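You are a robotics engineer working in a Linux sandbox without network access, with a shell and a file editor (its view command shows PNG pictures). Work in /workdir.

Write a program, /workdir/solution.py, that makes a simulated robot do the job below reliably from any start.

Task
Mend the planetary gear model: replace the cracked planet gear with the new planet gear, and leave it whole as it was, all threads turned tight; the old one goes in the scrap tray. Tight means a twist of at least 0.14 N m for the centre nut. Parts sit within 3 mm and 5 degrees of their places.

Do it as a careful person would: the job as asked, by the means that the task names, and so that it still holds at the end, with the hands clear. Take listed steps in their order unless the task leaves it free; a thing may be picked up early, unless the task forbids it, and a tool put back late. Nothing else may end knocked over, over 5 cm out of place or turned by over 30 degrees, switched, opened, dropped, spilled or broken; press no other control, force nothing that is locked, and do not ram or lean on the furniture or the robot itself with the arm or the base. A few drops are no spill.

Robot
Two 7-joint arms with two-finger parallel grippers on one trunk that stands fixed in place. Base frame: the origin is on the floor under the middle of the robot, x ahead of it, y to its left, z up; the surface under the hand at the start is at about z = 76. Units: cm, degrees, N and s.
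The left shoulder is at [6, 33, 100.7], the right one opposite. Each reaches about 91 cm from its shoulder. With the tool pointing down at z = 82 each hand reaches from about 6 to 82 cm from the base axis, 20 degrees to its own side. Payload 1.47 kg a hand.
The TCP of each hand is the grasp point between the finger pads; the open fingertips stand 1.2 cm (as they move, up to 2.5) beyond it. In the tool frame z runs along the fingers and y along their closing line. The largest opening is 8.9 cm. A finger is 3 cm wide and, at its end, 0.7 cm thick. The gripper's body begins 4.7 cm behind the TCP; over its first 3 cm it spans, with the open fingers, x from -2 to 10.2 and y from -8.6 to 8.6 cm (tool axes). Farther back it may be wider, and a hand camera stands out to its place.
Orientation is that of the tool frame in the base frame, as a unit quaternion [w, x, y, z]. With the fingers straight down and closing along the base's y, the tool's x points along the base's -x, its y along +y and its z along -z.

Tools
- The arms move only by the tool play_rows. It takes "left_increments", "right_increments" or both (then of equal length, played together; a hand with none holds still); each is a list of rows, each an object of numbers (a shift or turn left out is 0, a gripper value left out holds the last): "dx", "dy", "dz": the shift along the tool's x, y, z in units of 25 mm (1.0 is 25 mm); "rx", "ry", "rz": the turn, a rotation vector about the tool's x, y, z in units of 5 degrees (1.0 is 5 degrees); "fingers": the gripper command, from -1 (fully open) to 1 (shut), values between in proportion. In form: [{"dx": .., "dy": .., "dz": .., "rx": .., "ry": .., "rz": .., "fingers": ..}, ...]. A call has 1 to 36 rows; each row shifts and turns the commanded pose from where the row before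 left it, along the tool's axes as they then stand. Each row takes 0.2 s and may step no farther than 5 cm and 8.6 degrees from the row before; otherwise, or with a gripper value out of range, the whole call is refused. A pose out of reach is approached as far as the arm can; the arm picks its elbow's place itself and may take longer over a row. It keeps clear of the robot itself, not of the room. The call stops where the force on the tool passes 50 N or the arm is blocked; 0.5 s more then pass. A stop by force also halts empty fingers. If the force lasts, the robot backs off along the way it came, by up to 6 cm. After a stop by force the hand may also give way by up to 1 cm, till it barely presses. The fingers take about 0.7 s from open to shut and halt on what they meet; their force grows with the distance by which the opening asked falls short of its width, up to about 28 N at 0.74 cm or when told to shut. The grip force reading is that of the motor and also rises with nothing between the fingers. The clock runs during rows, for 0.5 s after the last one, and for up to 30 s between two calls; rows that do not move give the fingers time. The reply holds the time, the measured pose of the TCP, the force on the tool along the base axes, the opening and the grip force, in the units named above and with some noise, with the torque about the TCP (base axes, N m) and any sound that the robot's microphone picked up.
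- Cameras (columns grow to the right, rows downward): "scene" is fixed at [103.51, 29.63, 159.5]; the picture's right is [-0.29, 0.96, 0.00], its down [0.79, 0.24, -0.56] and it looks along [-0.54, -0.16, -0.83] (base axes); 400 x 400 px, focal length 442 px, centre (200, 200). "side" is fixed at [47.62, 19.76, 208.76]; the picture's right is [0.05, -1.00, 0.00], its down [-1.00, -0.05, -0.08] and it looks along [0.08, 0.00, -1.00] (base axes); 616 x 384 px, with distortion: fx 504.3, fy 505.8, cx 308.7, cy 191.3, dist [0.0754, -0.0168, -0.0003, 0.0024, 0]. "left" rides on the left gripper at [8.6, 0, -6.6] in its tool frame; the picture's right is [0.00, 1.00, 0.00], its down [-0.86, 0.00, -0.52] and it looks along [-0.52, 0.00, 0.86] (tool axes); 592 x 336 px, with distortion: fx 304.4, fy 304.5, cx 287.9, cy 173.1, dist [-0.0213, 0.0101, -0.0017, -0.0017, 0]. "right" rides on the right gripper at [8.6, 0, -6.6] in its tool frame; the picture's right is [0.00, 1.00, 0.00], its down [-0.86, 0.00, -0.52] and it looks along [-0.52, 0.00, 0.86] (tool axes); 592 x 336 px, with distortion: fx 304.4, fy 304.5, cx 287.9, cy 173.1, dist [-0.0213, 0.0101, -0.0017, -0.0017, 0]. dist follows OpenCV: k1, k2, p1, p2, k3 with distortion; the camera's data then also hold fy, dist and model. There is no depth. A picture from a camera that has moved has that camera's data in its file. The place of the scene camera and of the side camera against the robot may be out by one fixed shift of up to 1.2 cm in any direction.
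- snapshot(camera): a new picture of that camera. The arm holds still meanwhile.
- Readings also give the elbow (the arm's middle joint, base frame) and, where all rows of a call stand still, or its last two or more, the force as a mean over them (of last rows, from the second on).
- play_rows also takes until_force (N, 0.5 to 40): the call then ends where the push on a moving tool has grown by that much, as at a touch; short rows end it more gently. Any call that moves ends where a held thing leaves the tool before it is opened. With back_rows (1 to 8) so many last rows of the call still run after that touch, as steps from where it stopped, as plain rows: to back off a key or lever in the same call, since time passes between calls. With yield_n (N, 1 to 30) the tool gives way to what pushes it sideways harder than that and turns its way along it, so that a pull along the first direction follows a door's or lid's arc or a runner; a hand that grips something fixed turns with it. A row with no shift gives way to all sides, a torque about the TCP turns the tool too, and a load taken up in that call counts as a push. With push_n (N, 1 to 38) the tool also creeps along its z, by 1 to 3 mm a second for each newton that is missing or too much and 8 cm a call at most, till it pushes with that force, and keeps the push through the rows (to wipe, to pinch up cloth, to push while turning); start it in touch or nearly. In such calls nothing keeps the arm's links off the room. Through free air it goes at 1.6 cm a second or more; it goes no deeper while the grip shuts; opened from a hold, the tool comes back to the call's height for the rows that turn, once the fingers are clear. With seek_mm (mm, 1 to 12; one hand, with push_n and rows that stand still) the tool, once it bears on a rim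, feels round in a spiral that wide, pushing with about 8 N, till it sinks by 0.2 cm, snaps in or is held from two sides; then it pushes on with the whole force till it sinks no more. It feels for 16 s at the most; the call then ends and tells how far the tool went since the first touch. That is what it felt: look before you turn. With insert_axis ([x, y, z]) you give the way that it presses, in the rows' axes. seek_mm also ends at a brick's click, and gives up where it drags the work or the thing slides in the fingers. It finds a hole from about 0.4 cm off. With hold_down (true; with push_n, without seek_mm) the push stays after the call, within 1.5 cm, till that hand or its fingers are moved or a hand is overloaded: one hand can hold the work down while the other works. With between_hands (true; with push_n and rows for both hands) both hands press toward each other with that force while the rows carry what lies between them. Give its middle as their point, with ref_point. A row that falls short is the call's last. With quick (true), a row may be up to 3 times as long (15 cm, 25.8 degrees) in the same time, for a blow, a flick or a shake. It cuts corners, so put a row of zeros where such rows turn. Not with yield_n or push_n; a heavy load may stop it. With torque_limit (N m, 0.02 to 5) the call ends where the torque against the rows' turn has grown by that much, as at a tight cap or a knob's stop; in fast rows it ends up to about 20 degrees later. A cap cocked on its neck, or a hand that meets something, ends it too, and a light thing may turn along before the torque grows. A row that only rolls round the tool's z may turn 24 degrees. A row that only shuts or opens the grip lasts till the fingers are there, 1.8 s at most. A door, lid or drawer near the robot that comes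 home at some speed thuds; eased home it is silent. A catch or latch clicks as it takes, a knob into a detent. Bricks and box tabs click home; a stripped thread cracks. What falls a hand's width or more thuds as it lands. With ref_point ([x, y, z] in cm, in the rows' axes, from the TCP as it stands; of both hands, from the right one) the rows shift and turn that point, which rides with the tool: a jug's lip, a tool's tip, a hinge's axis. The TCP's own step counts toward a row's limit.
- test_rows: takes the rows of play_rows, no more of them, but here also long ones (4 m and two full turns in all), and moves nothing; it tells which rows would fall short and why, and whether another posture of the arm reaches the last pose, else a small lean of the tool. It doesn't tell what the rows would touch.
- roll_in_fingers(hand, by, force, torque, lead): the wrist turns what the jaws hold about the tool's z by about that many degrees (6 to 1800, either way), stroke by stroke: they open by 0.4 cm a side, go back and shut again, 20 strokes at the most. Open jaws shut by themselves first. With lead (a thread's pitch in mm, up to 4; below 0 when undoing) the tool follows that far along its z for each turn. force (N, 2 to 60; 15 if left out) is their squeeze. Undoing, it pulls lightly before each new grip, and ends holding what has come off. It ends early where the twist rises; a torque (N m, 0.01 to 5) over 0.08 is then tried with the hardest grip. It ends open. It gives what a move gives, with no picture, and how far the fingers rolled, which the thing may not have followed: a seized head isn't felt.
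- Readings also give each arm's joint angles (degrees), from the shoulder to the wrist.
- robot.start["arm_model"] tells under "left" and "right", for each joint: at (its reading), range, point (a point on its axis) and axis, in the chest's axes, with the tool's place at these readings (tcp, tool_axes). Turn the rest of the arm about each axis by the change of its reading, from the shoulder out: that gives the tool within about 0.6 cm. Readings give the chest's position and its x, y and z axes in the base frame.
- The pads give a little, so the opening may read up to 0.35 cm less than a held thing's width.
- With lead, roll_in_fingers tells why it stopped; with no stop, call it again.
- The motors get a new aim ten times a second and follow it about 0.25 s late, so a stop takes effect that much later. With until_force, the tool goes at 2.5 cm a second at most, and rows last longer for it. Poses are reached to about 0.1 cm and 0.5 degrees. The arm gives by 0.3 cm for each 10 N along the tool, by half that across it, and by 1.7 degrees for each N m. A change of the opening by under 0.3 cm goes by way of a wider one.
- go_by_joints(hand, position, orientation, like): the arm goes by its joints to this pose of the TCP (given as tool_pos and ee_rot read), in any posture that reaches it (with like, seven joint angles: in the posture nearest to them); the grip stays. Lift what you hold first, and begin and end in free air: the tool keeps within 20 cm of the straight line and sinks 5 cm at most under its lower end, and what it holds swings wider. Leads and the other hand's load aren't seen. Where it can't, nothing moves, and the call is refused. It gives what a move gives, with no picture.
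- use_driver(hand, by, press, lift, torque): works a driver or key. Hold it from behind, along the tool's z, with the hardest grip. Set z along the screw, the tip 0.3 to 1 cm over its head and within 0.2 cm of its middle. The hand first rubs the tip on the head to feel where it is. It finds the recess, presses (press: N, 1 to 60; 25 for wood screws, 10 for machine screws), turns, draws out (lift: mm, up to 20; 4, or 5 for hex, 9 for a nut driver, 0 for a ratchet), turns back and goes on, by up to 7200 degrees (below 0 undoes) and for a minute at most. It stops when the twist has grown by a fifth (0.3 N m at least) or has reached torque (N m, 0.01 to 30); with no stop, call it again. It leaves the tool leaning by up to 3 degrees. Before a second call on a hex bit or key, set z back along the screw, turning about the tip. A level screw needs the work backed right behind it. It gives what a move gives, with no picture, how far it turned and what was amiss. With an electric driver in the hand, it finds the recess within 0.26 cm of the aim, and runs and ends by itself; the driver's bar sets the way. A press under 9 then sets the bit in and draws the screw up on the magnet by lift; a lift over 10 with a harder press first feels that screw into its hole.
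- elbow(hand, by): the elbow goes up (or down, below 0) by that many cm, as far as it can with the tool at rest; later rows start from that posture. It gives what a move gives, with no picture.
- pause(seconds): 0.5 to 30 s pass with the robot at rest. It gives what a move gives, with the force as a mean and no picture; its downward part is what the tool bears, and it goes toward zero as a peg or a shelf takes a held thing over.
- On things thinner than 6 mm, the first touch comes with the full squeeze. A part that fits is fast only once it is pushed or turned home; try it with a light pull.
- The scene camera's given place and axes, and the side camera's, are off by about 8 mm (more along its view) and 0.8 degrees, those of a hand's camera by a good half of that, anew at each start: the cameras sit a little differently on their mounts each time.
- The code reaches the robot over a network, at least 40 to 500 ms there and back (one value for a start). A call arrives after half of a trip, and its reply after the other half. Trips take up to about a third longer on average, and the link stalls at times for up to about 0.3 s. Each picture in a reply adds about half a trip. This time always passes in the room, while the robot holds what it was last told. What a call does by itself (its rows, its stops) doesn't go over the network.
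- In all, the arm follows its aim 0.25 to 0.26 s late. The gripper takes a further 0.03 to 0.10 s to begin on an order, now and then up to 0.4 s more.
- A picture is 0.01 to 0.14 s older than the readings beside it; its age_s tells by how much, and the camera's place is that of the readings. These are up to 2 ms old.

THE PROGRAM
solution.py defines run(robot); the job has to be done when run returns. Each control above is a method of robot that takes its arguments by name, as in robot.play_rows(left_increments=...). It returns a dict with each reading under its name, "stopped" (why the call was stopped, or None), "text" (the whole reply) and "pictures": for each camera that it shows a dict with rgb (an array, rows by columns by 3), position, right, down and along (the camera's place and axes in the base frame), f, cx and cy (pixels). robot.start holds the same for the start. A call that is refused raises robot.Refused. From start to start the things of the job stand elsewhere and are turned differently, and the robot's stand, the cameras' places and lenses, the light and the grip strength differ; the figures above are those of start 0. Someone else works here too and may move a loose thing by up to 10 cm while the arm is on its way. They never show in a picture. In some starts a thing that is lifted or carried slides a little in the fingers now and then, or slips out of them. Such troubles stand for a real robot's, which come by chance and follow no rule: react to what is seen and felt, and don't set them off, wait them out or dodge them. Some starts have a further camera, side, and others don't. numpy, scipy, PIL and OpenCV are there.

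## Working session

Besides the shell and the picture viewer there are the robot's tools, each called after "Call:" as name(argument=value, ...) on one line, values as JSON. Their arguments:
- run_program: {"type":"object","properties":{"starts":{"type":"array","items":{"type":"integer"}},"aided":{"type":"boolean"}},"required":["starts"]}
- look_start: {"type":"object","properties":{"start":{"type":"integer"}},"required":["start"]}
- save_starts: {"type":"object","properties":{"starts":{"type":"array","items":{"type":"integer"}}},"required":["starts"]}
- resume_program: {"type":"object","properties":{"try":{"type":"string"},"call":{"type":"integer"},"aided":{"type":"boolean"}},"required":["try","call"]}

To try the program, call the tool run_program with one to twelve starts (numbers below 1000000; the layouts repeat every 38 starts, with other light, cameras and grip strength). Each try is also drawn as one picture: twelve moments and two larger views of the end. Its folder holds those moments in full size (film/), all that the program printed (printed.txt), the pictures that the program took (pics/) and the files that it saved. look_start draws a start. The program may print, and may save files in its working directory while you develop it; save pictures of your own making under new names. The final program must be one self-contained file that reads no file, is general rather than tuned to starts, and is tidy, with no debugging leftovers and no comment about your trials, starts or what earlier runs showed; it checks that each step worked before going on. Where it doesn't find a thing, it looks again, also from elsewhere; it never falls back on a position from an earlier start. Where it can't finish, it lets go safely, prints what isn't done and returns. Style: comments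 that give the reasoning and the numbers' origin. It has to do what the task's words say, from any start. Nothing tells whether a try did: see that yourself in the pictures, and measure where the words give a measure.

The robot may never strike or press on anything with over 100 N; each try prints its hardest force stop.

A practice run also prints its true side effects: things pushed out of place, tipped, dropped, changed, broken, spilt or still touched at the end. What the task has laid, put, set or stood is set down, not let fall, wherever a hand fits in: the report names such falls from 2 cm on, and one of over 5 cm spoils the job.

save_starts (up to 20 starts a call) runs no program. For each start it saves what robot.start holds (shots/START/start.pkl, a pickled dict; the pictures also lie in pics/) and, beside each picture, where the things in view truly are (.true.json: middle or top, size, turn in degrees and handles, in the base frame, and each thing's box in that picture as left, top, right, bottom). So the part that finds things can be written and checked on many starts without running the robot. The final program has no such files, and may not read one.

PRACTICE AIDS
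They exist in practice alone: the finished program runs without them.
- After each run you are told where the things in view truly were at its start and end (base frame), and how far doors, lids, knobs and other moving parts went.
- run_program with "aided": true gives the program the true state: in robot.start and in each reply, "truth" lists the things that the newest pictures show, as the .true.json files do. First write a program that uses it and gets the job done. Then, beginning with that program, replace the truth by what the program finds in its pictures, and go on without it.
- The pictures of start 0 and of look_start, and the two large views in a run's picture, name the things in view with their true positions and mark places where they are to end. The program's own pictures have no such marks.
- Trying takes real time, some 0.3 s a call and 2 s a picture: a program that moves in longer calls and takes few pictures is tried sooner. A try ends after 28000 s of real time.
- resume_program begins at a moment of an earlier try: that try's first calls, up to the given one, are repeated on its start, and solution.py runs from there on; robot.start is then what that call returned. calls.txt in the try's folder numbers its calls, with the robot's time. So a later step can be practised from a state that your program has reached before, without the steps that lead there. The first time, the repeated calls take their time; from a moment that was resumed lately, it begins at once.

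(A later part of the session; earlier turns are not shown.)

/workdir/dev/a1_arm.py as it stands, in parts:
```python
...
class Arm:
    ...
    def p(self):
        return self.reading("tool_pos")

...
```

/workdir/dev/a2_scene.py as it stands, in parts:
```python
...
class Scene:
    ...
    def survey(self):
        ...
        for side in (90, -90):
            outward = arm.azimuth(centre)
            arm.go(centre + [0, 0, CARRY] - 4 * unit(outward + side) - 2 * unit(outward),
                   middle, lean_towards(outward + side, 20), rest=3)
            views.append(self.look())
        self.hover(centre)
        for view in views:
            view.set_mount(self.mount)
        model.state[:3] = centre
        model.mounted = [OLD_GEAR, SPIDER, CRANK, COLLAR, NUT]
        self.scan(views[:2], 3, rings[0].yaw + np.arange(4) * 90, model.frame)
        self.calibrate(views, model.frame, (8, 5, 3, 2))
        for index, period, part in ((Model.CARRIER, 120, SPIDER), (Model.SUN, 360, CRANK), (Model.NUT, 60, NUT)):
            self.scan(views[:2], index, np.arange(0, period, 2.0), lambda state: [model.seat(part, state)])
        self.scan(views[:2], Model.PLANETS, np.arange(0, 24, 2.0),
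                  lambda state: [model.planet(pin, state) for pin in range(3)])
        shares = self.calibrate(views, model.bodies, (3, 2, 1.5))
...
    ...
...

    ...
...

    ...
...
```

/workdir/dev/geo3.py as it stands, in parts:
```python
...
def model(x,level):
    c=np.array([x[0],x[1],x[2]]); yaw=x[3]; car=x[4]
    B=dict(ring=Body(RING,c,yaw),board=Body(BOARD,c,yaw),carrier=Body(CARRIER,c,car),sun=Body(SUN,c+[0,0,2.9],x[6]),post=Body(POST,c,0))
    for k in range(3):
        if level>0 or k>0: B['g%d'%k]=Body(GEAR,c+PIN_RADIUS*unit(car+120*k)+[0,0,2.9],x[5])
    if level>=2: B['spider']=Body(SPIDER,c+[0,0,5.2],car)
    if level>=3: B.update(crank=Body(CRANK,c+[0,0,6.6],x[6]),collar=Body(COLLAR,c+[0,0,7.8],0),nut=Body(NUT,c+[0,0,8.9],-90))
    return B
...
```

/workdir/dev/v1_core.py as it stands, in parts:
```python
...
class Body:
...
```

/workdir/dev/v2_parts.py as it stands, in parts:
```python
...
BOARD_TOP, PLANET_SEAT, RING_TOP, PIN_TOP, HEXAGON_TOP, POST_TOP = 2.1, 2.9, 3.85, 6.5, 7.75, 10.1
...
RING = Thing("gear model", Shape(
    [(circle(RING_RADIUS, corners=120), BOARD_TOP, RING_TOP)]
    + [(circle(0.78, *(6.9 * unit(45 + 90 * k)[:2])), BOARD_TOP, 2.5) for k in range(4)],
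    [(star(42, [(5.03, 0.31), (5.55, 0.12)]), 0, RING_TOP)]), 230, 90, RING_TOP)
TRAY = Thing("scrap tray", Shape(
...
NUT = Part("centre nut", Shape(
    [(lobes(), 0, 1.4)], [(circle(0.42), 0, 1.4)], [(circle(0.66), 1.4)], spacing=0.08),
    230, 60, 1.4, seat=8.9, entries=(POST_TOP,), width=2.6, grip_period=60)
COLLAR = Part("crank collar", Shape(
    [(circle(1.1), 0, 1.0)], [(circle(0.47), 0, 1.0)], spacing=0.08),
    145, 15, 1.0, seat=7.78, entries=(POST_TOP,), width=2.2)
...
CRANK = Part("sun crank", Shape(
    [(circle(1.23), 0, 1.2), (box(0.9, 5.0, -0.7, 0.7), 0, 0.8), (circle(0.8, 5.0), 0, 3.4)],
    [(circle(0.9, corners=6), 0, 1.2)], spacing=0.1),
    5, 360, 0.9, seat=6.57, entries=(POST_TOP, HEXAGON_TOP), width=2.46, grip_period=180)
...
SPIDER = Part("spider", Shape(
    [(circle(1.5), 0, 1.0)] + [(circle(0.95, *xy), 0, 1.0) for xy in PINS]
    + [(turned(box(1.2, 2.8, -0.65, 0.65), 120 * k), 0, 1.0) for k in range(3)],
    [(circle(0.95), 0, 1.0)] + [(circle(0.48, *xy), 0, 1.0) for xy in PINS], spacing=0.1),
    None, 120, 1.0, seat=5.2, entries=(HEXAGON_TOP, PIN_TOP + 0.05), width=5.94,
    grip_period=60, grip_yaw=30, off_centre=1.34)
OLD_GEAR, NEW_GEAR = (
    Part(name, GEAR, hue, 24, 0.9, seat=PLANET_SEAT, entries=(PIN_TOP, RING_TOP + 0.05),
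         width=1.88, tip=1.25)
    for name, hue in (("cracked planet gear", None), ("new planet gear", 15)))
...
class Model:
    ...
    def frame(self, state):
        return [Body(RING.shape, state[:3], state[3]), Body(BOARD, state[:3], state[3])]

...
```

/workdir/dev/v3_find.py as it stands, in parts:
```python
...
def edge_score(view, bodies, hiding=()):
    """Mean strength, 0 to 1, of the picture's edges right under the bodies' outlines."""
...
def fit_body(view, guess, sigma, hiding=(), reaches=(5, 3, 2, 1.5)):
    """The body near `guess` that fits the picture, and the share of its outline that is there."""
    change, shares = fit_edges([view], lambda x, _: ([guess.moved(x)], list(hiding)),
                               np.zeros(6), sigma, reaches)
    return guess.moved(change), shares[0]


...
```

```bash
        note("survey", self.mount.round(2), model.state.round(2), np.round(shares, 2))  # dev
        dev_overlay("survey", views[1], model.bodies())  # dev
        if min(shares[0], *shares[-4:]) < 0.4:
            raise Mishap("the model does not look as expected")
        self.find_cracked_gear(views[:4])

    def scan(self, views, index, angles, bodies):
        """Set one angle of the model's state to the value that suits the pictures best."""
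        def score(angle):
            self.model.state[index] = angle
            return sum(edge_score(view, bodies(self.model.state)) for view in views)
        self.model.state[index] = max(angles, key=score)

    def calibrate(self, views, bodies, reaches):
        def scene(x, view):
            view.set_mount(x[:6])
            return bodies(x[6:]), []
        # The task gives the camera's error as about 0.5 cm and 0.5 degrees.
        x, shares = fit_edges(views, scene, np.r_[self.mount, self.model.state],
                              [0.5] * 6 + [1, 1, 0.3, 3, 3, 3, 3, 3], reaches)
        self.mount, self.model.state = x[:6], x[6:]
        return shares

    def find_cracked_gear(self, views):
        """The cracked gear is the faded one; the sound ones are orange like the new one."""
        model = self.model
        above = [model.seat(part) for part in (SPIDER, CRANK, COLLAR, NUT)]
        orange = [np.mean([colour_share(view, model.planet(pin, model.state), NEW_GEAR.hue, above)
                           for view in views]) for pin in range(3)]
        note("orange", np.round(orange, 2))  # dev
        faded, second, _ = np.argsort(orange)
        if orange[faded] > 0.6 * orange[second]:
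            raise Mishap("no planet gear stands out as the cracked one")
        model.state[Model.CARRIER] += 120 * faded

    def track_model(self, view):
        """Update the model from a near view; the board is loose and the gears turn freely."""
        model = self.model
        hiding = self.others(RING, view)[len(model.bodies()):]

        def refit():
            model.state, shares = fit_edges([view], lambda state, _: (model.bodies(state), hiding), model.state,
                                            [0.3, 0.3, 0.001, 2, 2, 4, 4, 4])
            note("   model", model.state.round(2), np.round(shares, 2))  # dev
            return shares[0], max(shares[2:4])

        before = model.state.copy()
        ring, planets = refit()
        if ring < 0.5:
            dev_overlay("model", view, model.bodies())  # dev
            model.state = before
            self.refind_model()
            raise Mishap("the model has been moved")
        if planets < 0.4:
            dev_overlay("train", view, model.bodies())  # dev
            states = [model.state + angle * Model.TRAIN for angle in np.arange(-20, 20.1, 0.5)]
            model.state = max(states, key=lambda state: edge_score(view, model.bodies(state)[2:], hiding))
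            refit()
        self.loose[RING] = model.frame(model.state)[0]

    def refind_model(self):
        model, ring = self.model, self.locate(RING)
        model.state[:2] = ring.p[:2]
        view = self.look()
        self.scan([view], 3, ring.yaw + np.arange(4) * 90, model.frame)

    # -- single things -----------------------------------------------------

    def confirm(self, view, thing, guess, sigma):
        """The thing's body if it is near the guess, else None."""
        hiding = [] if thing is RING else self.others(thing, view)
        if colour_share(view, guess, thing.hue, hiding) < 0.3:
            return None
        body, share = fit_body(view, guess, sigma, hiding)
        colour = colour_share(view, body, thing.hue, hiding)
        note("   confirm", thing.name, body.p.round(2), round(body.yaw, 1), "tilt", round(body.tilt, 1), "share", round(share, 2), "colour", round(colour, 2))  # dev
        dev_overlay(thing.name, view, [body], hiding)  # dev
        return body if share > GOOD_SHARE and colour > 0.5 else None

    def support(self, p):
        """Height of what a loose thing at p lies on: the tray's floor, the board or the table."""
        floors = [(self.model.frame(self.model.state)[1], BOARD_TOP), (self.loose.get(TRAY), TRAY_FLOOR)]
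        for body, height in floors:
            if body and np.isfinite(body.shape.top_over(body.to_local(p))):
                return self.model.table + height
        return self.model.table

    def sightings(self, view, thing, centre, radius):
        """Likely upright poses of the thing, best first."""
        poses = likely_poses(view, thing, at_height(centre, self.model.table), radius)
        if isinstance(thing, Part):
            for pose in poses:
                # Seen from one place, a thing on something higher lies nearer along the same ray.
                face = view.project(pose.p + [0, 0, thing.face])
                level = self.support(view.on_plane(face, self.model.table + BOARD_TOP))
                pose.p = view.on_plane(face, level + thing.face) - [0, 0, thing.face]
            poses = [pose for pose in poses if flat_distance(pose.p, self.model.axis) > RING_RADIUS]
        return [pose for pose in poses if colour_share(view, pose, thing.hue) > 0.4]

    def recognise(self, view, thing, centre, radius):
        height = 1.0 if thing is RING and not self.model.mounted else 0.01
        for guess in self.sightings(view, thing, centre, radius):
            body = self.confirm(view, thing, guess, [0.5, 0.5, height, 0.01, 0.01, 8])
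            if body:
                return body
        return None

    def on_its_shaft(self, view, part):
        """The part's body if it is on its post or pin, at whatever height."""
        seat = self.model.seat(part)
        hiding = self.others(part, view)
        guesses = [seat.moved(np.array([0, 0, lift, 0, 0, turn]))
                   for lift in np.arange(0, part.entries[0] - part.seat + 0.1, 0.1)
                   for turn in (range(0, 60, 10) if part is NUT else [0])]
        guess = max(guesses, key=lambda body: edge_score(view, [body], hiding))
        return self.confirm(view, part, guess, [0.02, 0.02, 0.3, 1.5, 1.5, 4])

    def inspect(self, thing, p):
        """Look for the thing from right over p, and note where it is."""
        model = self.model
        self.hover(p)
        view = self.look()
        body = None
        if isinstance(thing, Part) and flat_distance(p, model.axis) < RING_RADIUS:
            self.track_model(view)
            body = self.on_its_shaft(view, thing)
        seated = body and body.p[2] - model.seat(thing).p[2] < 0.15 and body.tilt < 5
        body = body or self.recognise(view, thing, p, 10)
        if thing in model.mounted:
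            model.mounted.remove(thing)
        if thing is not RING:
            self.loose.pop(thing, None)
        if seated:
            model.mounted.append(thing)
        elif body:
            self.loose[thing] = body
        return body

    def locate(self, thing):
        """Where the thing is now: looks where it was last seen, then all over the table."""
        last = self.model.seat(thing) if thing in self.model.mounted else self.loose.get(thing)
        body = last and self.inspect(thing, last.p)
        if body:
            return body
        lookouts = [last.p] + sorted(LOOKOUTS, key=lambda xy: flat_distance(xy, last.p)) if last else LOOKOUTS
        for xy in lookouts:
            view = self.overview(xy)
            for guess in self.sightings(view, thing, xy, 30):
                guess, share = fit_body(view, guess, [1, 1, 0.01, 0.01, 0.01, 8])
                note("   sighting", thing.name, guess.p.round(1), round(share, 2))  # dev
                if share > 0.4 and self.arm.lean_to_reach(guess.p) < 40:
                    body = self.inspect(thing, guess.p)
                    if body:
                        return body
        raise Unfinished(f"the {thing.name} is nowhere to be seen")

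    def parking_spot(self, view, part, centre, radius, seeds):
        """A bare spot of table near the model with room for the part and the open fingers."""
        grid, room = free_table(view, at_height(centre, self.model.table), radius, seeds)
        needed = max(part.shape.radius, part.off_centre + part.width / 2 + 2) + 1
        from_model = np.linalg.norm(grid - self.model.axis, axis=2)
        from_shoulder = np.linalg.norm((grid - self.arm.shoulder)[..., :2], axis=2)
        # Under 15 cm the gripper's body would meet the crank; over 66 the arm is nearly stretched.
        usable = (room > needed) & (from_model > 15) & (from_shoulder > 30) & (from_shoulder < 66)
        if not usable.any():
            return None
        cost = np.where(usable, from_model - 1.5 * np.minimum(room, needed + 2), np.inf)
        dev_room(view, room, needed, cost)  # dev
        return grid[np.unravel_index(cost.argmin(), cost.shape)]
E
cat > dev/a3_job.py <<'E'


# ---------------------------------------------------------------------------
# Handling
# ---------------------------------------------------------------------------

UP = np.array([0.0, 0.0, 1.0])
# The thread: M8, right-handed; from tight, the nut comes free after 6.2 turns.
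PITCH, THREAD_LENGTH = 0.125, 0.77
# Between the nut's flats (2.6) and lobes (2.9) the fingers act as a spanner: they
# turn the nut, which lags by 15 degrees, without dragging the loose board about.
SPANNER, SPANNER_LAG = 2.75, 15
# The task asks for 0.14 N m; the nut is found at about 0.2, and the board slips at 0.35.
TIGHT = 0.2
# Offsets (x, y, yaw) at which a part that does not slip on is tried again.
NUDGES = [(0, 0, 0), (0, 0, 0)] + [
    (*(size * unit(45 * ring + 90 * k)[:2]), (-1) ** k * (1 + ring + k // 2))
    for ring, size in enumerate((0.06, 0.12)) for k in range(4)]


def hand_points(width, opening):
    """The undersides of fingertips, knuckles and gripper body (tool frame), with margins."""
    def patch(x0, x1, y0, y1, z, spacing):
        x, y = np.meshgrid(np.arange(x0, x1 + 0.01, spacing), np.arange(y0, y1 + 0.01, spacing))
        half = np.c_[x.ravel(), y.ravel(), np.full(x.size, z)]
        return np.vstack([half, half * [1, -1, 1]])
    tip = fingertip(width)
    return np.vstack([patch(-1.6, 1.6, width / 2 + 0.2, opening / 2 + 1.0, tip, 0.2),
                      patch(-2.0, 2.0, width / 2 + 0.3, opening / 2 + 4.5, tip - 4.2, 0.5),
                      patch(-2.5, 11.0, 0, 9.0, -4.7, 0.5)])


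class Job:
    def __init__(self, robot):
        self.arm, self.other_arm = Arm(robot, "left"), Arm(robot, "right")
        self.scene = Scene(robot, self.arm)
        self.model = self.scene.model
        self.crank_angle = None
        self.nut_tight = False

    # -- planning ----------------------------------------------------------

    def opening(self, part):
        return part.width + 1.3

    def best_pose(self, arm, part, poses, preferred_yaw):
        """Of the hand poses (p, yaw, lean) that the wrist allows, a clear one near this yaw."""
        obstacles, points = self.scene.others(part), hand_points(part.width, self.opening(part))

        def cost(pose):
            p, yaw, lean = pose
            hand = p + points @ tool_axes(yaw, lean).T
            overlap = max((body.shape.top_over(body.to_local(hand)) - body.to_local(hand)[:, 2]).max()
                          for body in obstacles)
            beyond = abs(yaw - arm.middle_yaw(p)) - arm.ROLL
            return 1e4 * (beyond > 0) + 1e3 * np.clip(overlap, 0, 5) + abs(yaw - preferred_yaw)

        poses = [(p, arm.middle_yaw(p) + wrap(yaw - arm.middle_yaw(p)), lean) for p, yaw, lean in poses]
        note("   pose cost", round(min(map(cost, poses))))  # dev
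        return min(poses, key=cost)

    def grip_pose(self, arm, part, body):
        angle = arm.lean_to_reach(body.p + (part.tip + fingertip(part.width)) * UP)
        poses = []
        for yaw in body.yaw + part.grip_yaw + np.arange(0, 360, part.grip_period):
            # A lean is about the closing line, and brings a corner of the 3 cm wide fingertip lower.
            lean, corner = lean_towards(yaw + 180, angle), 1.5 * unit(angle)[1]
            closing = yaw + (90 if abs(wrap(yaw + 90 - body.yaw, 120)) < 1 else -90)
            tip = body.p + part.tip * UP + corner * (UP - unit(yaw)) + part.off_centre * unit(closing)
            poses.append((tip - fingertip(part.width) * tool_axes(yaw, lean)[:, 2], yaw, lean))
        if angle or part is CRANK:
            preferred = arm.middle_yaw(body.p)
        elif part is OLD_GEAR and part in self.model.mounted:
            preferred = arm.middle_yaw(body.p) + wrap(bearing(self.model.axis - body.p) - arm.middle_yaw(body.p))
        elif part is NUT and self.on_post(body):
            preferred = arm.middle_yaw(body.p) - arm.ROLL
        else:
            preferred = arm.yaw
        return self.best_pose(arm, part, poses, preferred)

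    def placing_pose(self, arm, part, grasp, target, period, preferred_yaw):
        """The hand pose that brings the held part to the target, turned by any multiple of period."""
        poses = []
        for turn in np.arange(0, 360, period):
            R = rot_z(turn) @ target.R @ grasp.R.T
            poses.append((target.p - R @ grasp.p, *yaw_and_lean(R)))
        return self.best_pose(arm, part, poses, preferred_yaw)

    def on_post(self, body):
        return flat_distance(body.p, self.model.axis) < 0.3

    # -- picking -----------------------------------------------------------

    def grip(self, arm, part, body):
        """From over the part, go down and close on it."""
        p, yaw, lean = self.grip_pose(arm, part, body)
        above = at_height(p, arm.aim[2])
        arm.go(above, yaw, lean if arm.lean_to_reach(above) == 0 else None)
        arm.open_to(self.opening(part))
        arm.go(at_height(p, min(p[2] + part.shape.height + 0.8, above[2])), yaw, lean, step=2, rest=1)
        arm.go(p, step=0.4, until_force=6)
        arm.settle()
        arm.open_to(0)
        note("grip", part.name, arm.p, round(yaw), lean.round(), "w", arm.width, "F", arm.reading("force"))  # dev
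        # The nut may be caught on its lobes, which are 0.3 cm wider than its flats.
        if abs(arm.width - part.width) > 0.35:
            raise Mishap(f"the fingers missed the {part.name}")

    def pick(self, part, body):
        arm, scene = self.arm, self.scene
        in_model = flat_distance(body.p, self.model.axis) < RING_RADIUS
        self.grip(arm, part, body)
        if part is NUT and self.on_post(body):
            body = self.unscrew(body)
        # While the part still rests on something, its height is known and one view fixes the rest.
        view = scene.look()
        tilt = 1.5 if in_model else 0.05
        centred = body.p + view.tool.R[:, 1] * ((view.tool.p - body.p) @ view.tool.R[:, 1]) * (part is not SPIDER)
        body, share = fit_body(view, Body(part.shape, centred, body.R), [0.2, 0.2, 0.01, tilt, tilt, 5],
                               scene.others(part))
        scene.held, scene.grasp = part, body.seen_from(view.tool)
        self.first_sight = self.seen_in_hand(view)[0]
        note("   grasp", scene.grasp.p.round(2), "share", round(share, 2), "tilt", round(body.tilt, 1), "off axis", ((body.p - self.model.seat(part).p) @ view.tool.R).round(2) if in_model else "")  # dev
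        dev_overlay("grasp " + part.name, view, [body], scene.others(part))  # dev
        scene.loose.pop(part, None)
        if part in self.model.mounted:
            self.model.mounted.remove(part)
        if in_model:
            self.draw_off(part.entries[0] + 0.4 - (body.p[2] - self.model.table))
        scene.rise()

    def draw_off(self, lift):
        """Lift the part off its shaft, never pulling as hard as the board weighs (8 N)."""
        arm, top = self.arm, self.arm.aim[2] + max(lift, 0.1)
        for _ in range(6):
            if arm.move(at_height(arm.aim, top), step=0.4, until_force=5):
                return
            self.check_width()
            # The arm gives by 0.015 cm for each newton sideways, so this takes the side load off.
            arm.play([{}] * 3)
            arm.go(arm.aim + 0.015 * arm.reading("force") * [1, 1, 0])
        raise Mishap(f"the {self.scene.held.name} does not come off")

    def check_width(self):
        if abs(self.arm.width - self.scene.held.width) > 0.45:
            raise Mishap(f"the {self.scene.held.name} has left the fingers")

    def seen_in_hand(self, view):
        """Where the held part's outline lies in the picture, and the share of it found."""
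        expected = self.scene.grasp.carried_by(view.tool)
        body, share = fit_body(view, expected, [0.2, 0.2, 0.2, 4, 4, 4])
        dev_overlay("in hand", view, [body])  # dev
        rim = expected.shape.edges(1e3 * UP)[0]
        return view.project(body.to_base(rim)), share

    def check_grasp(self, view):
        """A slide along the line of sight hardly shows, so any slide calls for a fresh grip."""
        self.check_width()
        pixels, share = self.seen_in_hand(view)
        slide = np.linalg.norm(pixels - self.first_sight, axis=1).mean()
        note("   slide px", round(slide, 2), "share", round(share, 2), "w", self.arm.width)  # dev
        if slide > 1.5 or share < 0.45:  # 1.5 px are 0.06 cm
            raise Mishap(f"the {self.scene.held.name} has slid in the fingers")

    # -- putting down ------------------------------------------------------

    def release(self):
        arm, scene = self.arm, self.scene
        part, body = scene.held, scene.grasp.carried_by(Body(None, arm.p, arm.R))
        scene.held, scene.loose[part] = None, body
        arm.open_to(self.opening(part))
        scene.rise()

    def lower_to_touch(self, arm, p, yaw, lean):
        """From over p, go down until the held part touches; it may hang up to 1.5 cm low."""
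        arm.go(at_height(p, arm.aim[2]), yaw)
        arm.go(p + 2 * UP, yaw, lean, step=2, rest=1)
        if arm.move(p - 0.8 * UP, step=0.15, until_force=3):
            raise Mishap("nothing is under the part")
        note("   touch", round(arm.p[2] - p[2], 2))  # dev

    def find_parking(self, part):
        scene = self.scene
        around = np.array([self.model.axis + 14.5 * unit(angle) for angle in range(0, 360, 15)])
        for shift in (-6, -14, 0):
            if self.plan_view is None:
                self.plan_view = scene.overview(self.model.axis + shift * unit(0))
            spot = scene.parking_spot(self.plan_view, part, self.model.axis, 32, around)
            if spot is not None:
                return spot
            self.plan_view = None
        raise Unfinished(f"there is no room on the table for the {part.name}")

    def park(self, part):
        arm, scene = self.arm, self.scene
        spot = self.find_parking(part)
        scene.hover(spot)
        self.check_width()
        spot = scene.parking_spot(scene.look(), part, spot, 12, spot + np.mgrid[-2:3, -2:3, 0:1].reshape(3, -1).T)
        if spot is None:
            self.plan_view = None
            raise Mishap("the parking place is taken")
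        # The crank goes back one way round only, so it is laid down the way it sits in the model.
        target = Body(part.shape, spot, self.model.seat(part).yaw)
        turned_as_seated = yaw_and_lean(target.R @ scene.grasp.R.T)[0]
        middle = arm.middle_yaw(spot)
        preferred = middle + wrap(turned_as_seated - middle) if part is CRANK else arm.yaw
        self.lower_to_touch(arm, *self.placing_pose(arm, part, scene.grasp, target, 15, preferred))
        self.release()

    def scrap(self, part):
        arm, scene = self.arm, self.scene
        tray = scene.locate(TRAY)
        self.check_width()
        # The tray has 2.6 cm to spare around the gear; 1.5 of them may save a lean.
        spot = tray.p + TRAY_FLOOR * UP
        if arm.lean_to_reach(spot + 4 * UP):
            spot = spot - 1.5 * unit(arm.azimuth(spot))
        p, yaw, lean = self.placing_pose(arm, part, scene.grasp, Body(part.shape, spot, 0), 15, arm.yaw)
        self.lower_to_touch(arm, p, yaw, scene.needed_lean(p, lean))
        self.release()

    # -- mounting ----------------------------------------------------------

    def seating_pose(self, part):
        arm, seat = self.arm, self.model.seat(part)
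        middle = arm.middle_yaw(seat.p)
        if part is NEW_GEAR:
            preferred = middle + wrap(bearing(self.model.axis - seat.p) - middle)
        else:
            preferred = middle + arm.ROLL if part is NUT else arm.yaw
        p, yaw, lean = self.placing_pose(arm, part, self.scene.grasp, seat, part.period, preferred)
        if np.linalg.norm(lean) > 6 or abs(yaw - middle) > arm.ROLL:
            raise Mishap(f"the {part.name} needs another grip")
        return p, yaw, lean

    def push_down(self, z):
        """Go down to z gently; a side load from a chamfer stops the hand too, so it tries on."""
        arm = self.arm
        for _ in range(4):
            before = arm.p[2]
            if arm.move(at_height(arm.aim, z), step=0.25, until_force=4):
                break
            self.check_width()
            if before - arm.p[2] < 0.05:
                break
        return arm.p[2] - z

    def slip_on(self, part, rest_height):
        """Lower the held part over its shaft, stage by stage, until it rests at that height."""
        arm, scene = self.arm, self.scene
        heights = [entry + 0.2 for entry in part.entries] + [rest_height - 0.15]
        scene.hover(*self.seating_pose(part)[:2])
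        self.check_width()
        scene.track_model(scene.look())
        p, yaw, lean = self.seating_pose(part)
        arm.go(at_height(p, arm.aim[2]), yaw, lean)
        arm.go(p + (heights[0] + 0.3 - part.seat) * UP, step=0.5, rest=2, until_force=5)
        view = scene.look()
        self.check_grasp(view)
        scene.track_model(view)
        p, yaw, lean = self.seating_pose(part)
        for stage, (upper, lower) in enumerate(zip(heights, heights[1:])):
            # Once on its pin, the gear can only turn until its teeth find their gaps.
            guided = part is NEW_GEAR and stage > 0
            for dx, dy, turn in NUDGES:
                start = at_height(arm.aim, p[2]) if guided else p + [dx, dy, 0]
                arm.go(start + (upper - part.seat) * UP, yaw + turn * (2 if guided else 1), lean, rest=1)
                if not guided:
                    arm.settle()
                short = self.push_down(p[2] + lower - part.seat)
                note("   stage", part.name, stage, np.round([dx, dy, turn], 2), "short", round(short, 2), "off", (arm.p - p)[:2].round(2), "F", arm.reading("force"))  # dev
                if short < 0.27:
                    break
            else:
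                raise Mishap(f"the {part.name} does not go on")

    def mount(self, part):
        self.slip_on(part, part.seat)
        turn = self.crank_angle - self.model.state[Model.SUN]
        if part is CRANK and abs(turn) > 1.5:
            # Turning the crank back to where it stood brings all the gears back with it.
            self.arm.go(None, self.arm.yaw + turn, turn=2, torque_limit=0.15)
            self.model.state += Model.TRAIN * turn / Model.TRAIN[Model.SUN]
        self.release()

    # -- the nut -----------------------------------------------------------

    def turn_nut(self, yaw, turn=23.0, **options):
        """Turn the hand to this yaw, following the thread up or down."""
        arm = self.arm
        return arm.move(arm.aim + PITCH * (yaw - arm.yaw) / 360 * UP, yaw, turn=turn, **options)

    def regrip_nut(self, flats, direction):
        """Open, turn back as far as the wrist allows and stand square to the flats at that yaw."""
        arm, axis = self.arm, self.model.axis
        limit = arm.middle_yaw(axis) - direction * arm.ROLL
        arm.open_to(self.opening(NUT))
        arm.go(at_height(axis, arm.aim[2]), limit + direction * ((direction * (flats - limit)) % 60), (0, 0), turn=23)
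        arm.settle()

    def nut_is_free(self):
        """A light pull: the nut either comes along or is held by the thread."""
        arm, low = self.arm, self.arm.aim
        free = arm.move(low + 0.35 * UP, step=0.1, until_force=3)
        self.check_nut()
        arm.go(low)
        note("   pull", free)  # dev
        return free

    def check_nut(self):
        if abs(self.arm.width - NUT.width) > 0.45:
            raise Mishap("the nut has left the fingers")

    def unscrew(self, body):
        """Undo the gripped nut until it is free. Returns its body, still in the fingers."""
        arm = self.arm
        end = arm.middle_yaw(body.p) + arm.ROLL
        grasp = body.seen_from(Body(None, arm.aim, tool_axes(arm.yaw)))
        to_go = (THREAD_LENGTH - (body.p[2] - self.model.seat(NUT).p[2])) / PITCH * 360
        self.nut_tight = False
        self.turn_nut(arm.yaw + 30, turn=5)
        for _ in range(12):
            # The last part of the thread is undone with a firm grip, so the nut cannot fall.
            firm = to_go < 2 * arm.ROLL + 250
            arm.open_to(0 if firm else SPANNER)
            lag = 0 if firm else SPANNER_LAG
            start = arm.yaw
            self.turn_nut(end)
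            to_go -= arm.yaw - start - lag
            note("stroke", round(start), round(arm.yaw), "to go", round(to_go), "w", arm.width, "F", arm.reading("force"), "J7", arm.reading("joint angles")[6])  # dev
            if firm and self.nut_is_free():
                return grasp.carried_by(Body(None, arm.p, arm.R))
            self.regrip_nut(arm.yaw - lag, 1)
        raise Mishap("the nut does not come off")

    def screw_on(self, part):
        arm, scene = self.arm, self.scene
        self.slip_on(part, part.seat + THREAD_LENGTH + 0.05)
        end = arm.middle_yaw(self.model.axis) - arm.ROLL
        to_go = THREAD_LENGTH / PITCH * 360
        for _ in range(3):
            start = arm.yaw
            self.push_down(arm.aim[2] - 0.2)
            arm.go(arm.aim - 0.08 * UP)  # about 3 N on the thread's start
            self.turn_nut(start - 80, turn=15)
            to_go -= start - arm.yaw
            if not self.nut_is_free():
                break
        else:
            raise Mishap("the nut's thread does not catch")
        scene.held, scene.loose[NUT] = None, self.model.seat(NUT)
        for _ in range(16):
            arm.open_to(SPANNER)
            start = arm.yaw
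            through = self.turn_nut(end, turn=23 if to_go > 2 * arm.ROLL + 250 else 8, torque_limit=0.1)
            to_go -= start - arm.yaw - SPANNER_LAG
            note("stroke", round(start), round(arm.yaw), "to go", round(to_go), "w", arm.width, "F", arm.reading("force"), "J7", arm.reading("joint angles")[6])  # dev
            self.regrip_nut(arm.yaw + SPANNER_LAG, -1)
            if (not through or to_go < 30) and self.tighten():
                arm.open_to(self.opening(NUT))
                scene.rise()
                return
        raise Mishap("the nut does not come tight")

    def tighten(self):
        """Turn with a firm grip while feeling the twist, which rises by 0.015 N m a degree."""
        arm = self.arm
        zero = arm.twist(4)
        arm.open_to(0)
        self.check_nut()
        start, twist = arm.yaw, 0.0
        while twist < TIGHT:
            if start - arm.yaw > (60 if twist > 0.08 else 30):
                return False
            self.turn_nut(arm.yaw - (1.0 if twist > 0.14 else 3.0))
            twist = arm.twist(1) - zero
            if twist > 0.14:
                twist = arm.twist(4) - zero
            note("   twist", round(start - arm.yaw, 1), round(twist, 3))  # dev
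        self.nut_tight = True
        return True

    # -- the steps ---------------------------------------------------------

    def back_off(self):
        """After a mishap: keep a part that is still held, else open; then go straight up."""
        arm, scene = self.arm, self.scene
        arm.play([{}] * 3)
        if scene.held and abs(arm.width - scene.held.width) > 0.45:
            fallen = scene.grasp.carried_by(Body(None, arm.p, arm.R))
            scene.loose[scene.held] = Body(fallen.shape, at_height(fallen.p, self.model.table), fallen.yaw)
            scene.held = None
        if not scene.held:
            arm.open_to(max(arm.width + 0.8, 4))
        elif arm.aim[2] < self.model.table + CARRY - 0.1:
            self.draw_off(self.model.table + CARRY - arm.aim[2])
        scene.rise()

    def attempt(self, step, what, tries=10):
        """Repeat the step until it says that all is well."""
        upset = False
        for _ in range(tries):
            try:
                if upset:
                    self.back_off()
                upset = False
                if step():
                    return
            except Mishap as mishap:
                print(f"{what}: {mishap}; trying again")
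                note("MISHAP", what, mishap)  # dev
                upset = True
        raise Unfinished(f"{what} did not succeed")

    def bring(self, part, put, arrived, what):
        """Move the part until a fresh look shows that it has arrived."""
        def step():
            if self.scene.held:
                self.park(self.scene.held)
            body = self.scene.locate(part)
            if arrived(part, body):
                return True
            self.pick(part, body)
            put(part)
            return False
        note("=====", what, "t", self.arm.reply["time_s"])  # dev
        self.attempt(step, what)

    def is_parked(self, part, body):
        return flat_distance(body.p, self.model.axis) > 12

    def is_scrapped(self, part, body):
        tray = self.scene.loose.get(TRAY)
        return tray is not None and (np.abs(tray.to_local(body.p)[:2]) < [5, 4]).all()

    def is_mounted(self, part, body):
        return part in self.model.mounted and (part is not NUT or self.nut_tight)

    def get_ready(self):
        # The right hand starts over the work area, so it moves to its own side first.
        self.other_arm.unwind(self.other_arm.shoulder + [30, -3, 10])
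        self.arm.unwind(self.arm.shoulder + [40, -5, 10])
        self.arm.open_to(8.9)

    def run(self):
        self.plan_view = None
        self.get_ready()
        self.attempt(lambda: self.scene.survey() is None, "surveying the model", tries=3)
        self.crank_angle = self.model.state[Model.SUN]
        for part in (NUT, COLLAR, CRANK, SPIDER):
            self.bring(part, self.park, self.is_parked, f"taking the {part.name} off")
            self.plan_view = None
        self.bring(OLD_GEAR, self.scrap, self.is_scrapped, "scrapping the cracked gear")
        for part in (NEW_GEAR, SPIDER, CRANK, COLLAR):
            self.bring(part, self.mount, self.is_mounted, f"putting the {part.name} on")
        self.bring(NUT, self.screw_on, self.is_mounted, "screwing the nut on")
        self.arm.go(self.arm.aim + 6 * UP)


def run(robot):
    dev_start(robot)  # dev
    job = Job(robot)
    try:
        job.run()
        print("The gear model is mended.")
    except Unfinished as reason:
        print(f"Not done: {reason}.")
    dev_end(job)  # dev
E
cat > dev/devtools.py <<'E'


# ---- dev only ----
import time as _time, os as _os, pickle as _pickle
_D = dict(n=0, log=None, k=0)
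np.set_printoptions(suppress=True, linewidth=200)
def note(*a):
    print(*a, file=_D['log'], flush=True)
def dev_start(robot):
    _D.update(n=0, k=0, log=open('log.txt', 'w'), t0=_time.process_time(), views=[])
    snap = robot.snapshot
    class R: pass
    _D['robot'] = robot
def dev_end(job):
    note('END t', job.arm.reply['time_s'], 'cpu', round(_time.process_time() - _D['t0']), 'pictures', _D['n'])
def dev_stop(arm):
    s = arm.reply['stopped'] or 'OUT OF REACH'
    extra = [l[:100] for l in arm.reply['text'].split('\n') if not l.startswith(('time_s', 'left_', 'right_', 'chest', 'left joints', 'right joints', 'stopped in'))]
    if 'as was asked' not in s or extra: note('   STOP', arm.reply['time_s'], s[:110], extra, arm.p, 'w', arm.width)
def dev_view(scene, view):
    _D['n'] += 1; view.n = _D['n']
    note('  look', view.n, 't', scene.arm.reply['time_s'], view.tool.p.round(1), 'yaw', round(scene.arm.yaw), 'lean', scene.arm.lean.round(), 'w', scene.arm.width)
    _D['views'].append(dict(n=view.n, mount=scene.mount.copy(), w=scene.arm.width, tool=(view.tool.p, view.tool.R), state=scene.model.state.copy(), mounted=[p.name for p in scene.model.mounted], held=scene.held and scene.held.name, fits=[]))
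    _pickle.dump(_D['views'], open('views.pkl', 'wb'))
def dev_overlay(tag, view, fitted, hiding=()):
    _D['k'] += 1
    _D['views'][view.n - 1]['fits'].append((tag, fitted[0].p, fitted[0].R))
    cv2.imwrite('o%03d_%d_%s.jpg' % (view.n, _D['k'], tag.replace(' ', '_')), overlay(view, fitted, hiding, pad=25))
def dev_room(view, room, needed, cost):
    im = np.dstack([np.clip(room * 25, 0, 255)] * 3).astype(np.uint8)
    im[np.isfinite(cost), 1] = 255
    i, j = np.unravel_index(cost.argmin(), cost.shape); cv2.circle(im, (int(j), int(i)), 3, (0, 0, 255), -1)
    cv2.imwrite('room%03d.png' % view.n, im)
E
python - <<'E'
s=open('/workdir/dev/v1_core.py').read()
s=s.replace('''    def moved(self, change):''','''    def seen_from(self, frame):
        return Body(self.shape, frame.to_local(self.p), frame.R.T @ self.R)

    def carried_by(self, frame):
        return Body(self.shape, frame.to_base(self.p), frame.R @ self.R)

    def moved(self, change):''')
s=s.replace('''    """A shape at a pose in the base frame."""''','''    """A shape at a pose; without a shape, just a frame."""''')
s=s.replace('''    """A picture with its camera.

    `mount` corrects the given camera pose; `in_hand` are the bodies that ride in front of it.
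    """''','''    """A picture with its camera; `mount` corrects the given camera pose (cm, degrees)."""''')
s=s.replace("def __init__(self, picture, mount, in_hand):","def __init__(self, picture, mount):")
s=s.replace('''        self.given_R = Rotation.from_matrix(axes).as_matrix()
        self.given_p = np.array(picture["position"], float)
        self.in_hand = in_hand
''','''        self.camera = Body(None, picture["position"], Rotation.from_matrix(axes).as_matrix())
        self.tool, self.in_hand = None, []
''')
s=s.replace('''        self.p = self.given_p + self.given_R @ mount[:3]
        self.R = self.given_R @ rot_vec(mount[3:])''','''        self.p, self.R = self.camera.to_base(mount[:3]), self.camera.R @ rot_vec(mount[3:])''')
open('/workdir/dev/v1_core.py','w').write(s)
s=open('/workdir/dev/util.py').read()
s=s.replace("v=View(pic,mount,finger_bodies(p,R,w)); v.tool=(p,R);","v=View(pic,mount); v.in_hand=finger_bodies(p,R,w); v.tool=Body(None,p,R);")
open('/workdir/dev/util.py','w').write(s)
E
cat > build.py <<'E'
"""build.py dev|final [extra file]: joins the pieces into solution.py"""
import sys,re
mode=sys.argv[1]
src=''.join(open(f'dev/{f}.py').read() for f in ('head','v1_core','v2_parts','v3_find','a1_arm','a2_scene','a3_job'))
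if mode=='dev':
    u=open('dev/util.py').read()
    src+=open('dev/devtools.py').read()+u[u.index('def overlay'):u.index('def sheet')]
    for f in sys.argv[2:]: src+=open(f).read()
else:
    src=''.join(l for l in src.splitlines(True) if not l.rstrip().endswith('# dev'))
open('solution.py','w').write(src); compile(src,'solution.py','exec'); print(mode,src.count('\n'),'lines')
E
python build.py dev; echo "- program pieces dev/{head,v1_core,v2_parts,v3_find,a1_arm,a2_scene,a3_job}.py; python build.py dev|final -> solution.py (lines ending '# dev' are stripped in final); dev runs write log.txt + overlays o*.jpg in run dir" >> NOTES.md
```

```text
dev 1540 lines
```

Call:
run_program(starts=[11])

```text
start 11: the program ran to its end; ended at 72 s after 40 calls; force stops 0; side effects: none; picture: runs/015_start11/film.png
truly, at the start (base frame, cm): planet carrier middle [56.8, 16.0, 80.3], turned -90.0 degrees; sun gear middle [56.8, 16.0, 81.3], turned -90.0 degrees; planet gear middle [59.6, 0.2, 77.2], turned 79.0 degrees; planet gear middle [59.7, 17.7, 80.0], turned -42.0 degrees; planet gear middle [53.9, 17.7, 80.1], turned 174.0 degrees; three-armed spider middle [56.8, 15.1, 81.7], turned -90.0 degrees; sun crank middle [58.8, 14.8, 84.2], turned -30.0 degrees; crank collar middle [56.8, 16.0, 84.3], turned -90.0 degrees; centre nut middle [56.8, 16.0, 85.6], turned -90.0 degrees; cracked planet gear middle [56.8, 12.6, 80.0], turned 102.0 degrees; scrap tray top [63.4, 37.3, 76.4], turned -72.0 degrees; dust cloth middle [46.2, -30.2, 76.1]; planetary gear board middle [56.0, 16.0, 81.0], turned -90.0 degrees
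truly, at the end (base frame, cm): planet carrier middle [56.8, 16.0, 80.3], turned -90.0 degrees; sun gear middle [56.8, 16.0, 81.3], turned -90.0 degrees; planet gear middle [59.6, 0.2, 77.2], turned 79.0 degrees; planet gear middle [59.7, 17.7, 80.0], turned -42.0 degrees; planet gear middle [53.9, 17.7, 80.1], turned 174.0 degrees; three-armed spider middle [56.8, 15.1, 81.7], turned -90.0 degrees; sun crank middle [58.8, 14.8, 84.2], turned -30.0 degrees; crank collar middle [56.8, 16.0, 84.3], turned -90.0 degrees; centre nut middle [56.8, 16.0, 85.6], turned -90.0 degrees; cracked planet gear middle [56.8, 12.6, 80.0], turned 102.0 degrees; scrap tray top [63.4, 37.3, 76.4], turned -72.0 degrees; planetary gear board middle [56.0, 16.0, 81.0], turned -90.0 degrees; scrap tray middle [63.4, 37.3, 77.5], turned -72.0 degrees; dust cloth middle [46.2, -30.2, 76.1]; cam model middle [93.8, -2.0, 91.0], turned -90.0 degrees
surveying the model: the model is no longer where it was seen; trying again
surveying the model: the model is no longer where it was seen; trying again
surveying the model: the model is no longer where it was seen; trying again
Not done: surveying the model did not succeed.
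```

```bash
cd /workdir; d=$(ls -d runs/* | tail -1); sed 's/  */ /g' $d/log.txt | grep -v settled | cut -c1-200 | head -150
```

```text
 look 1 t 11.0 [ 60. 15.3 104.2] yaw 162 lean [ -8. -24.] w 8.87
 sighting gear model [56.9 16.1 76. ] 0.53
 look 2 t 14.0 [57.1 15.9 91. ] yaw 162 lean [0. 0.] w 8.87
 confirm gear model [57.37 15.99 76.69] 4.1 tilt 0.0 share 0.64 colour 0.82
 look 3 t 20.0 [57.4 16. 91.1] yaw 27 lean [0. 0.] w 8.87
 confirm gear model [56.43 15.51 76.75] 4.2 tilt 0.0 share 0.7 colour 0.9
 look 4 t 24.1 [57.4 15.9 91. ] yaw 117 lean [0. 0.] w 8.87
 confirm gear model [57.26 15.54 76.75] 4.2 tilt 0.0 share 0.68 colour 0.88
 look 5 t 28.4 [57.5 15.9 91.1] yaw 207 lean [0. 0.] w 8.87
 confirm gear model [57.21 16.35 76.75] 4.0 tilt 0.0 share 0.56 colour 0.8
MISHAP surveying the model the model is no longer where it was seen
 look 6 t 32.2 [57.5 15.9 91.1] yaw 207 lean [0. 0.] w 8.87
 confirm gear model [57.2 16.36 76.75] 4.0 tilt 0.0 share 0.58 colour 0.8
 look 7 t 35.8 [ 55.5 16.5 104.1] yaw 162 lean [ -8. -24.] w 8.87
 sighting gear model [56.9 16.1 76. ] 0.48
 look 8 t 38.8 [57.3 16. 91. ] yaw 162 lean [0. 0.] w 8.87
 confirm gear model [57.38 16.01 76.69] 4.0 tilt 0.0 share 0.62 colour 0.82
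 look 9 t 44.7 [57.5 16. 91.1] yaw 27 lean [0. 0.] w 8.87
 confirm gear model [56.42 15.5 76.76] 4.2 tilt 0.0 share 0.68 colour 0.9
 look 10 t 48.8 [57.4 15.9 91. ] yaw 117 lean [0. 0.] w 8.87
 confirm gear model [57.25 15.54 76.77] 4.2 tilt 0.0 share 0.68 colour 0.88
 look 11 t 52.9 [57.5 15.8 91. ] yaw 207 lean [0. 0.] w 8.87
 confirm gear model [57.2 16.36 76.72] 4.0 tilt 0.0 share 0.58 colour 0.8
MISHAP surveying the model the model is no longer where it was seen
 look 12 t 56.7 [57.5 15.8 91. ] yaw 207 lean [0. 0.] w 8.87
 confirm gear model [57.2 16.36 76.72] 4.0 tilt 0.0 share 0.58 colour 0.81
 look 13 t 63.9 [57.3 16.4 91.1] yaw 27 lean [0. 0.] w 8.87
 confirm gear model [56.43 15.51 76.77] 4.2 tilt 0.0 share 0.67 colour 0.91
 look 14 t 68.0 [57.2 16.2 91. ] yaw 117 lean [0. 0.] w 8.87
 confirm gear model [57.24 15.54 76.76] 81.4 tilt 0.0 share 0.67 colour 0.86
 look 15 t 72.0 [57.3 16.3 91.1] yaw 207 lean [0. 0.] w 8.87
 confirm gear model [56.95 16.37 76.41] 3.3 tilt 0.0 share 0.43 colour 0.8
MISHAP surveying the model the model is no longer where it was seen
END t 72.0 cpu 8 pictures 15
```

```bash
cd /workdir; python - <<'E'
s=open('dev/v2_parts.py').read()
s=s.replace("230, 90, RING_TOP","230, 180, RING_TOP")
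open('dev/v2_parts.py','w').write(s)
s=open('dev/a2_scene.py').read()
s=s.replace('''        body, share = fit_body(view, guess, sigma, hiding)
        colour =''','''        body, share = fit_body(view, guess, sigma, hiding)
        if thing is RING:
            # The ring fits nearly as well a tooth further on, so the board settles its yaw.
            yaw = max(np.arange(0, 360.0), key=lambda yaw: edge_score(view, self.model.frame([*body.p, yaw])))
            body, share = fit_body(view, Body(RING.shape, body.p, yaw), sigma)
        colour =''')
s=s.replace('''        model.state[:3] = centre
        model.mounted = [OLD_GEAR, SPIDER, CRANK, COLLAR, NUT]
        self.scan(views[:2], 3, rings[0].yaw + np.arange(4) * 90, model.frame)
''','''        model.state[:4] = [*centre, rings[0].yaw]
        model.mounted = [OLD_GEAR, SPIDER, CRANK, COLLAR, NUT]
''')
s=s.replace('''            model.state = before
            self.refind_model()
            raise''','''            model.state = before
            found = self.locate(RING)
            model.state[[0, 1, 3]] = [*found.p[:2], found.yaw]
            raise''')
a=s.index("    def refind_model"); b=s.index("    # -- single things")
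s=s[:a]+s[b:]
open('dev/a2_scene.py','w').write(s)
E
python build.py dev
cat > lg.sh <<'E'
#!/bin/bash
# lg.sh [run dir|-] [grep -v pattern]
d=$1; [ -z "$d" -o "$d" = "-" ] && d=$(ls -dt runs/* | head -1)
sed 's/  */ /g' $d/log.txt | grep -Ev "${2:-settled}" | cut -c1-190
E
chmod +x lg.sh
```

```text
dev 1538 lines
```

Call:
run_program(starts=[11])

```text
start 11: the program ran to its end; ended at 427 s after 220 calls; force stops 0; side effects: none; picture: runs/016_start11/film.png
truly, at the start (base frame, cm): planet carrier middle [56.8, 16.0, 80.3], turned -90.0 degrees; sun gear middle [56.8, 16.0, 81.3], turned -90.0 degrees; planet gear middle [59.6, 0.2, 77.2], turned 79.0 degrees; planet gear middle [59.7, 17.7, 80.0], turned -42.0 degrees; planet gear middle [53.9, 17.7, 80.1], turned 174.0 degrees; three-armed spider middle [56.8, 15.1, 81.7], turned -90.0 degrees; sun crank middle [58.8, 14.8, 84.2], turned -30.0 degrees; crank collar middle [56.8, 16.0, 84.3], turned -90.0 degrees; centre nut middle [56.8, 16.0, 85.6], turned -90.0 degrees; cracked planet gear middle [56.8, 12.6, 80.0], turned 102.0 degrees; scrap tray top [63.4, 37.3, 76.4], turned -72.0 degrees; dust cloth middle [46.2, -30.2, 76.1]; planetary gear board middle [56.0, 16.0, 81.0], turned -90.0 degrees
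truly, at the end (base frame, cm): planet carrier middle [56.8, 16.1, 80.3], turned -89.0 degrees; sun gear middle [56.8, 16.1, 81.3], turned -89.0 degrees; planet gear middle [59.6, 0.2, 77.2], turned 79.0 degrees; planet gear middle [59.7, 17.8, 80.1], turned -41.0 degrees; planet gear middle [53.8, 17.7, 80.1], turned 175.0 degrees; three-armed spider middle [56.8, 15.3, 81.7], turned -89.0 degrees; sun crank middle [38.2, 37.8, 77.0], turned 13.0 degrees; centre nut middle [48.7, 0.3, 76.7], turned -34.0 degrees; cracked planet gear middle [56.8, 12.7, 80.1], turned 103.0 degrees; scrap tray top [63.4, 37.3, 76.4], turned -72.0 degrees; cam crank middle [98.9, -12.7, 90.4], turned to -0.0 degrees (shut 0.0, open 360.0); dust cloth middle [46.2, -30.2, 76.1]; cam model middle [93.8, -2.0, 91.0], turned -90.0 degrees; planetary gear board middle [56.0, 16.1, 81.0], turned -89.0 degrees
truly, parts that move: cam crank turns from 0 (shut) to 360 (open) degrees: -0 at the start, -0 to -0 on the way, -0 at the end
taking the sun crank off: the parking place is taken; trying again
taking the sun crank off: the parking place is taken; trying again
taking the sun crank off: the parking place is taken; trying again
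taking the sun crank off: the parking place is taken; trying again
taking the sun crank off: the parking place is taken; trying again
taking the sun crank off: the parking place is taken; trying again
taking the sun crank off: the parking place is taken; trying again
taking the sun crank off: the left hand was stopped; trying again
Not done: the sun crank is nowhere to be seen.
```

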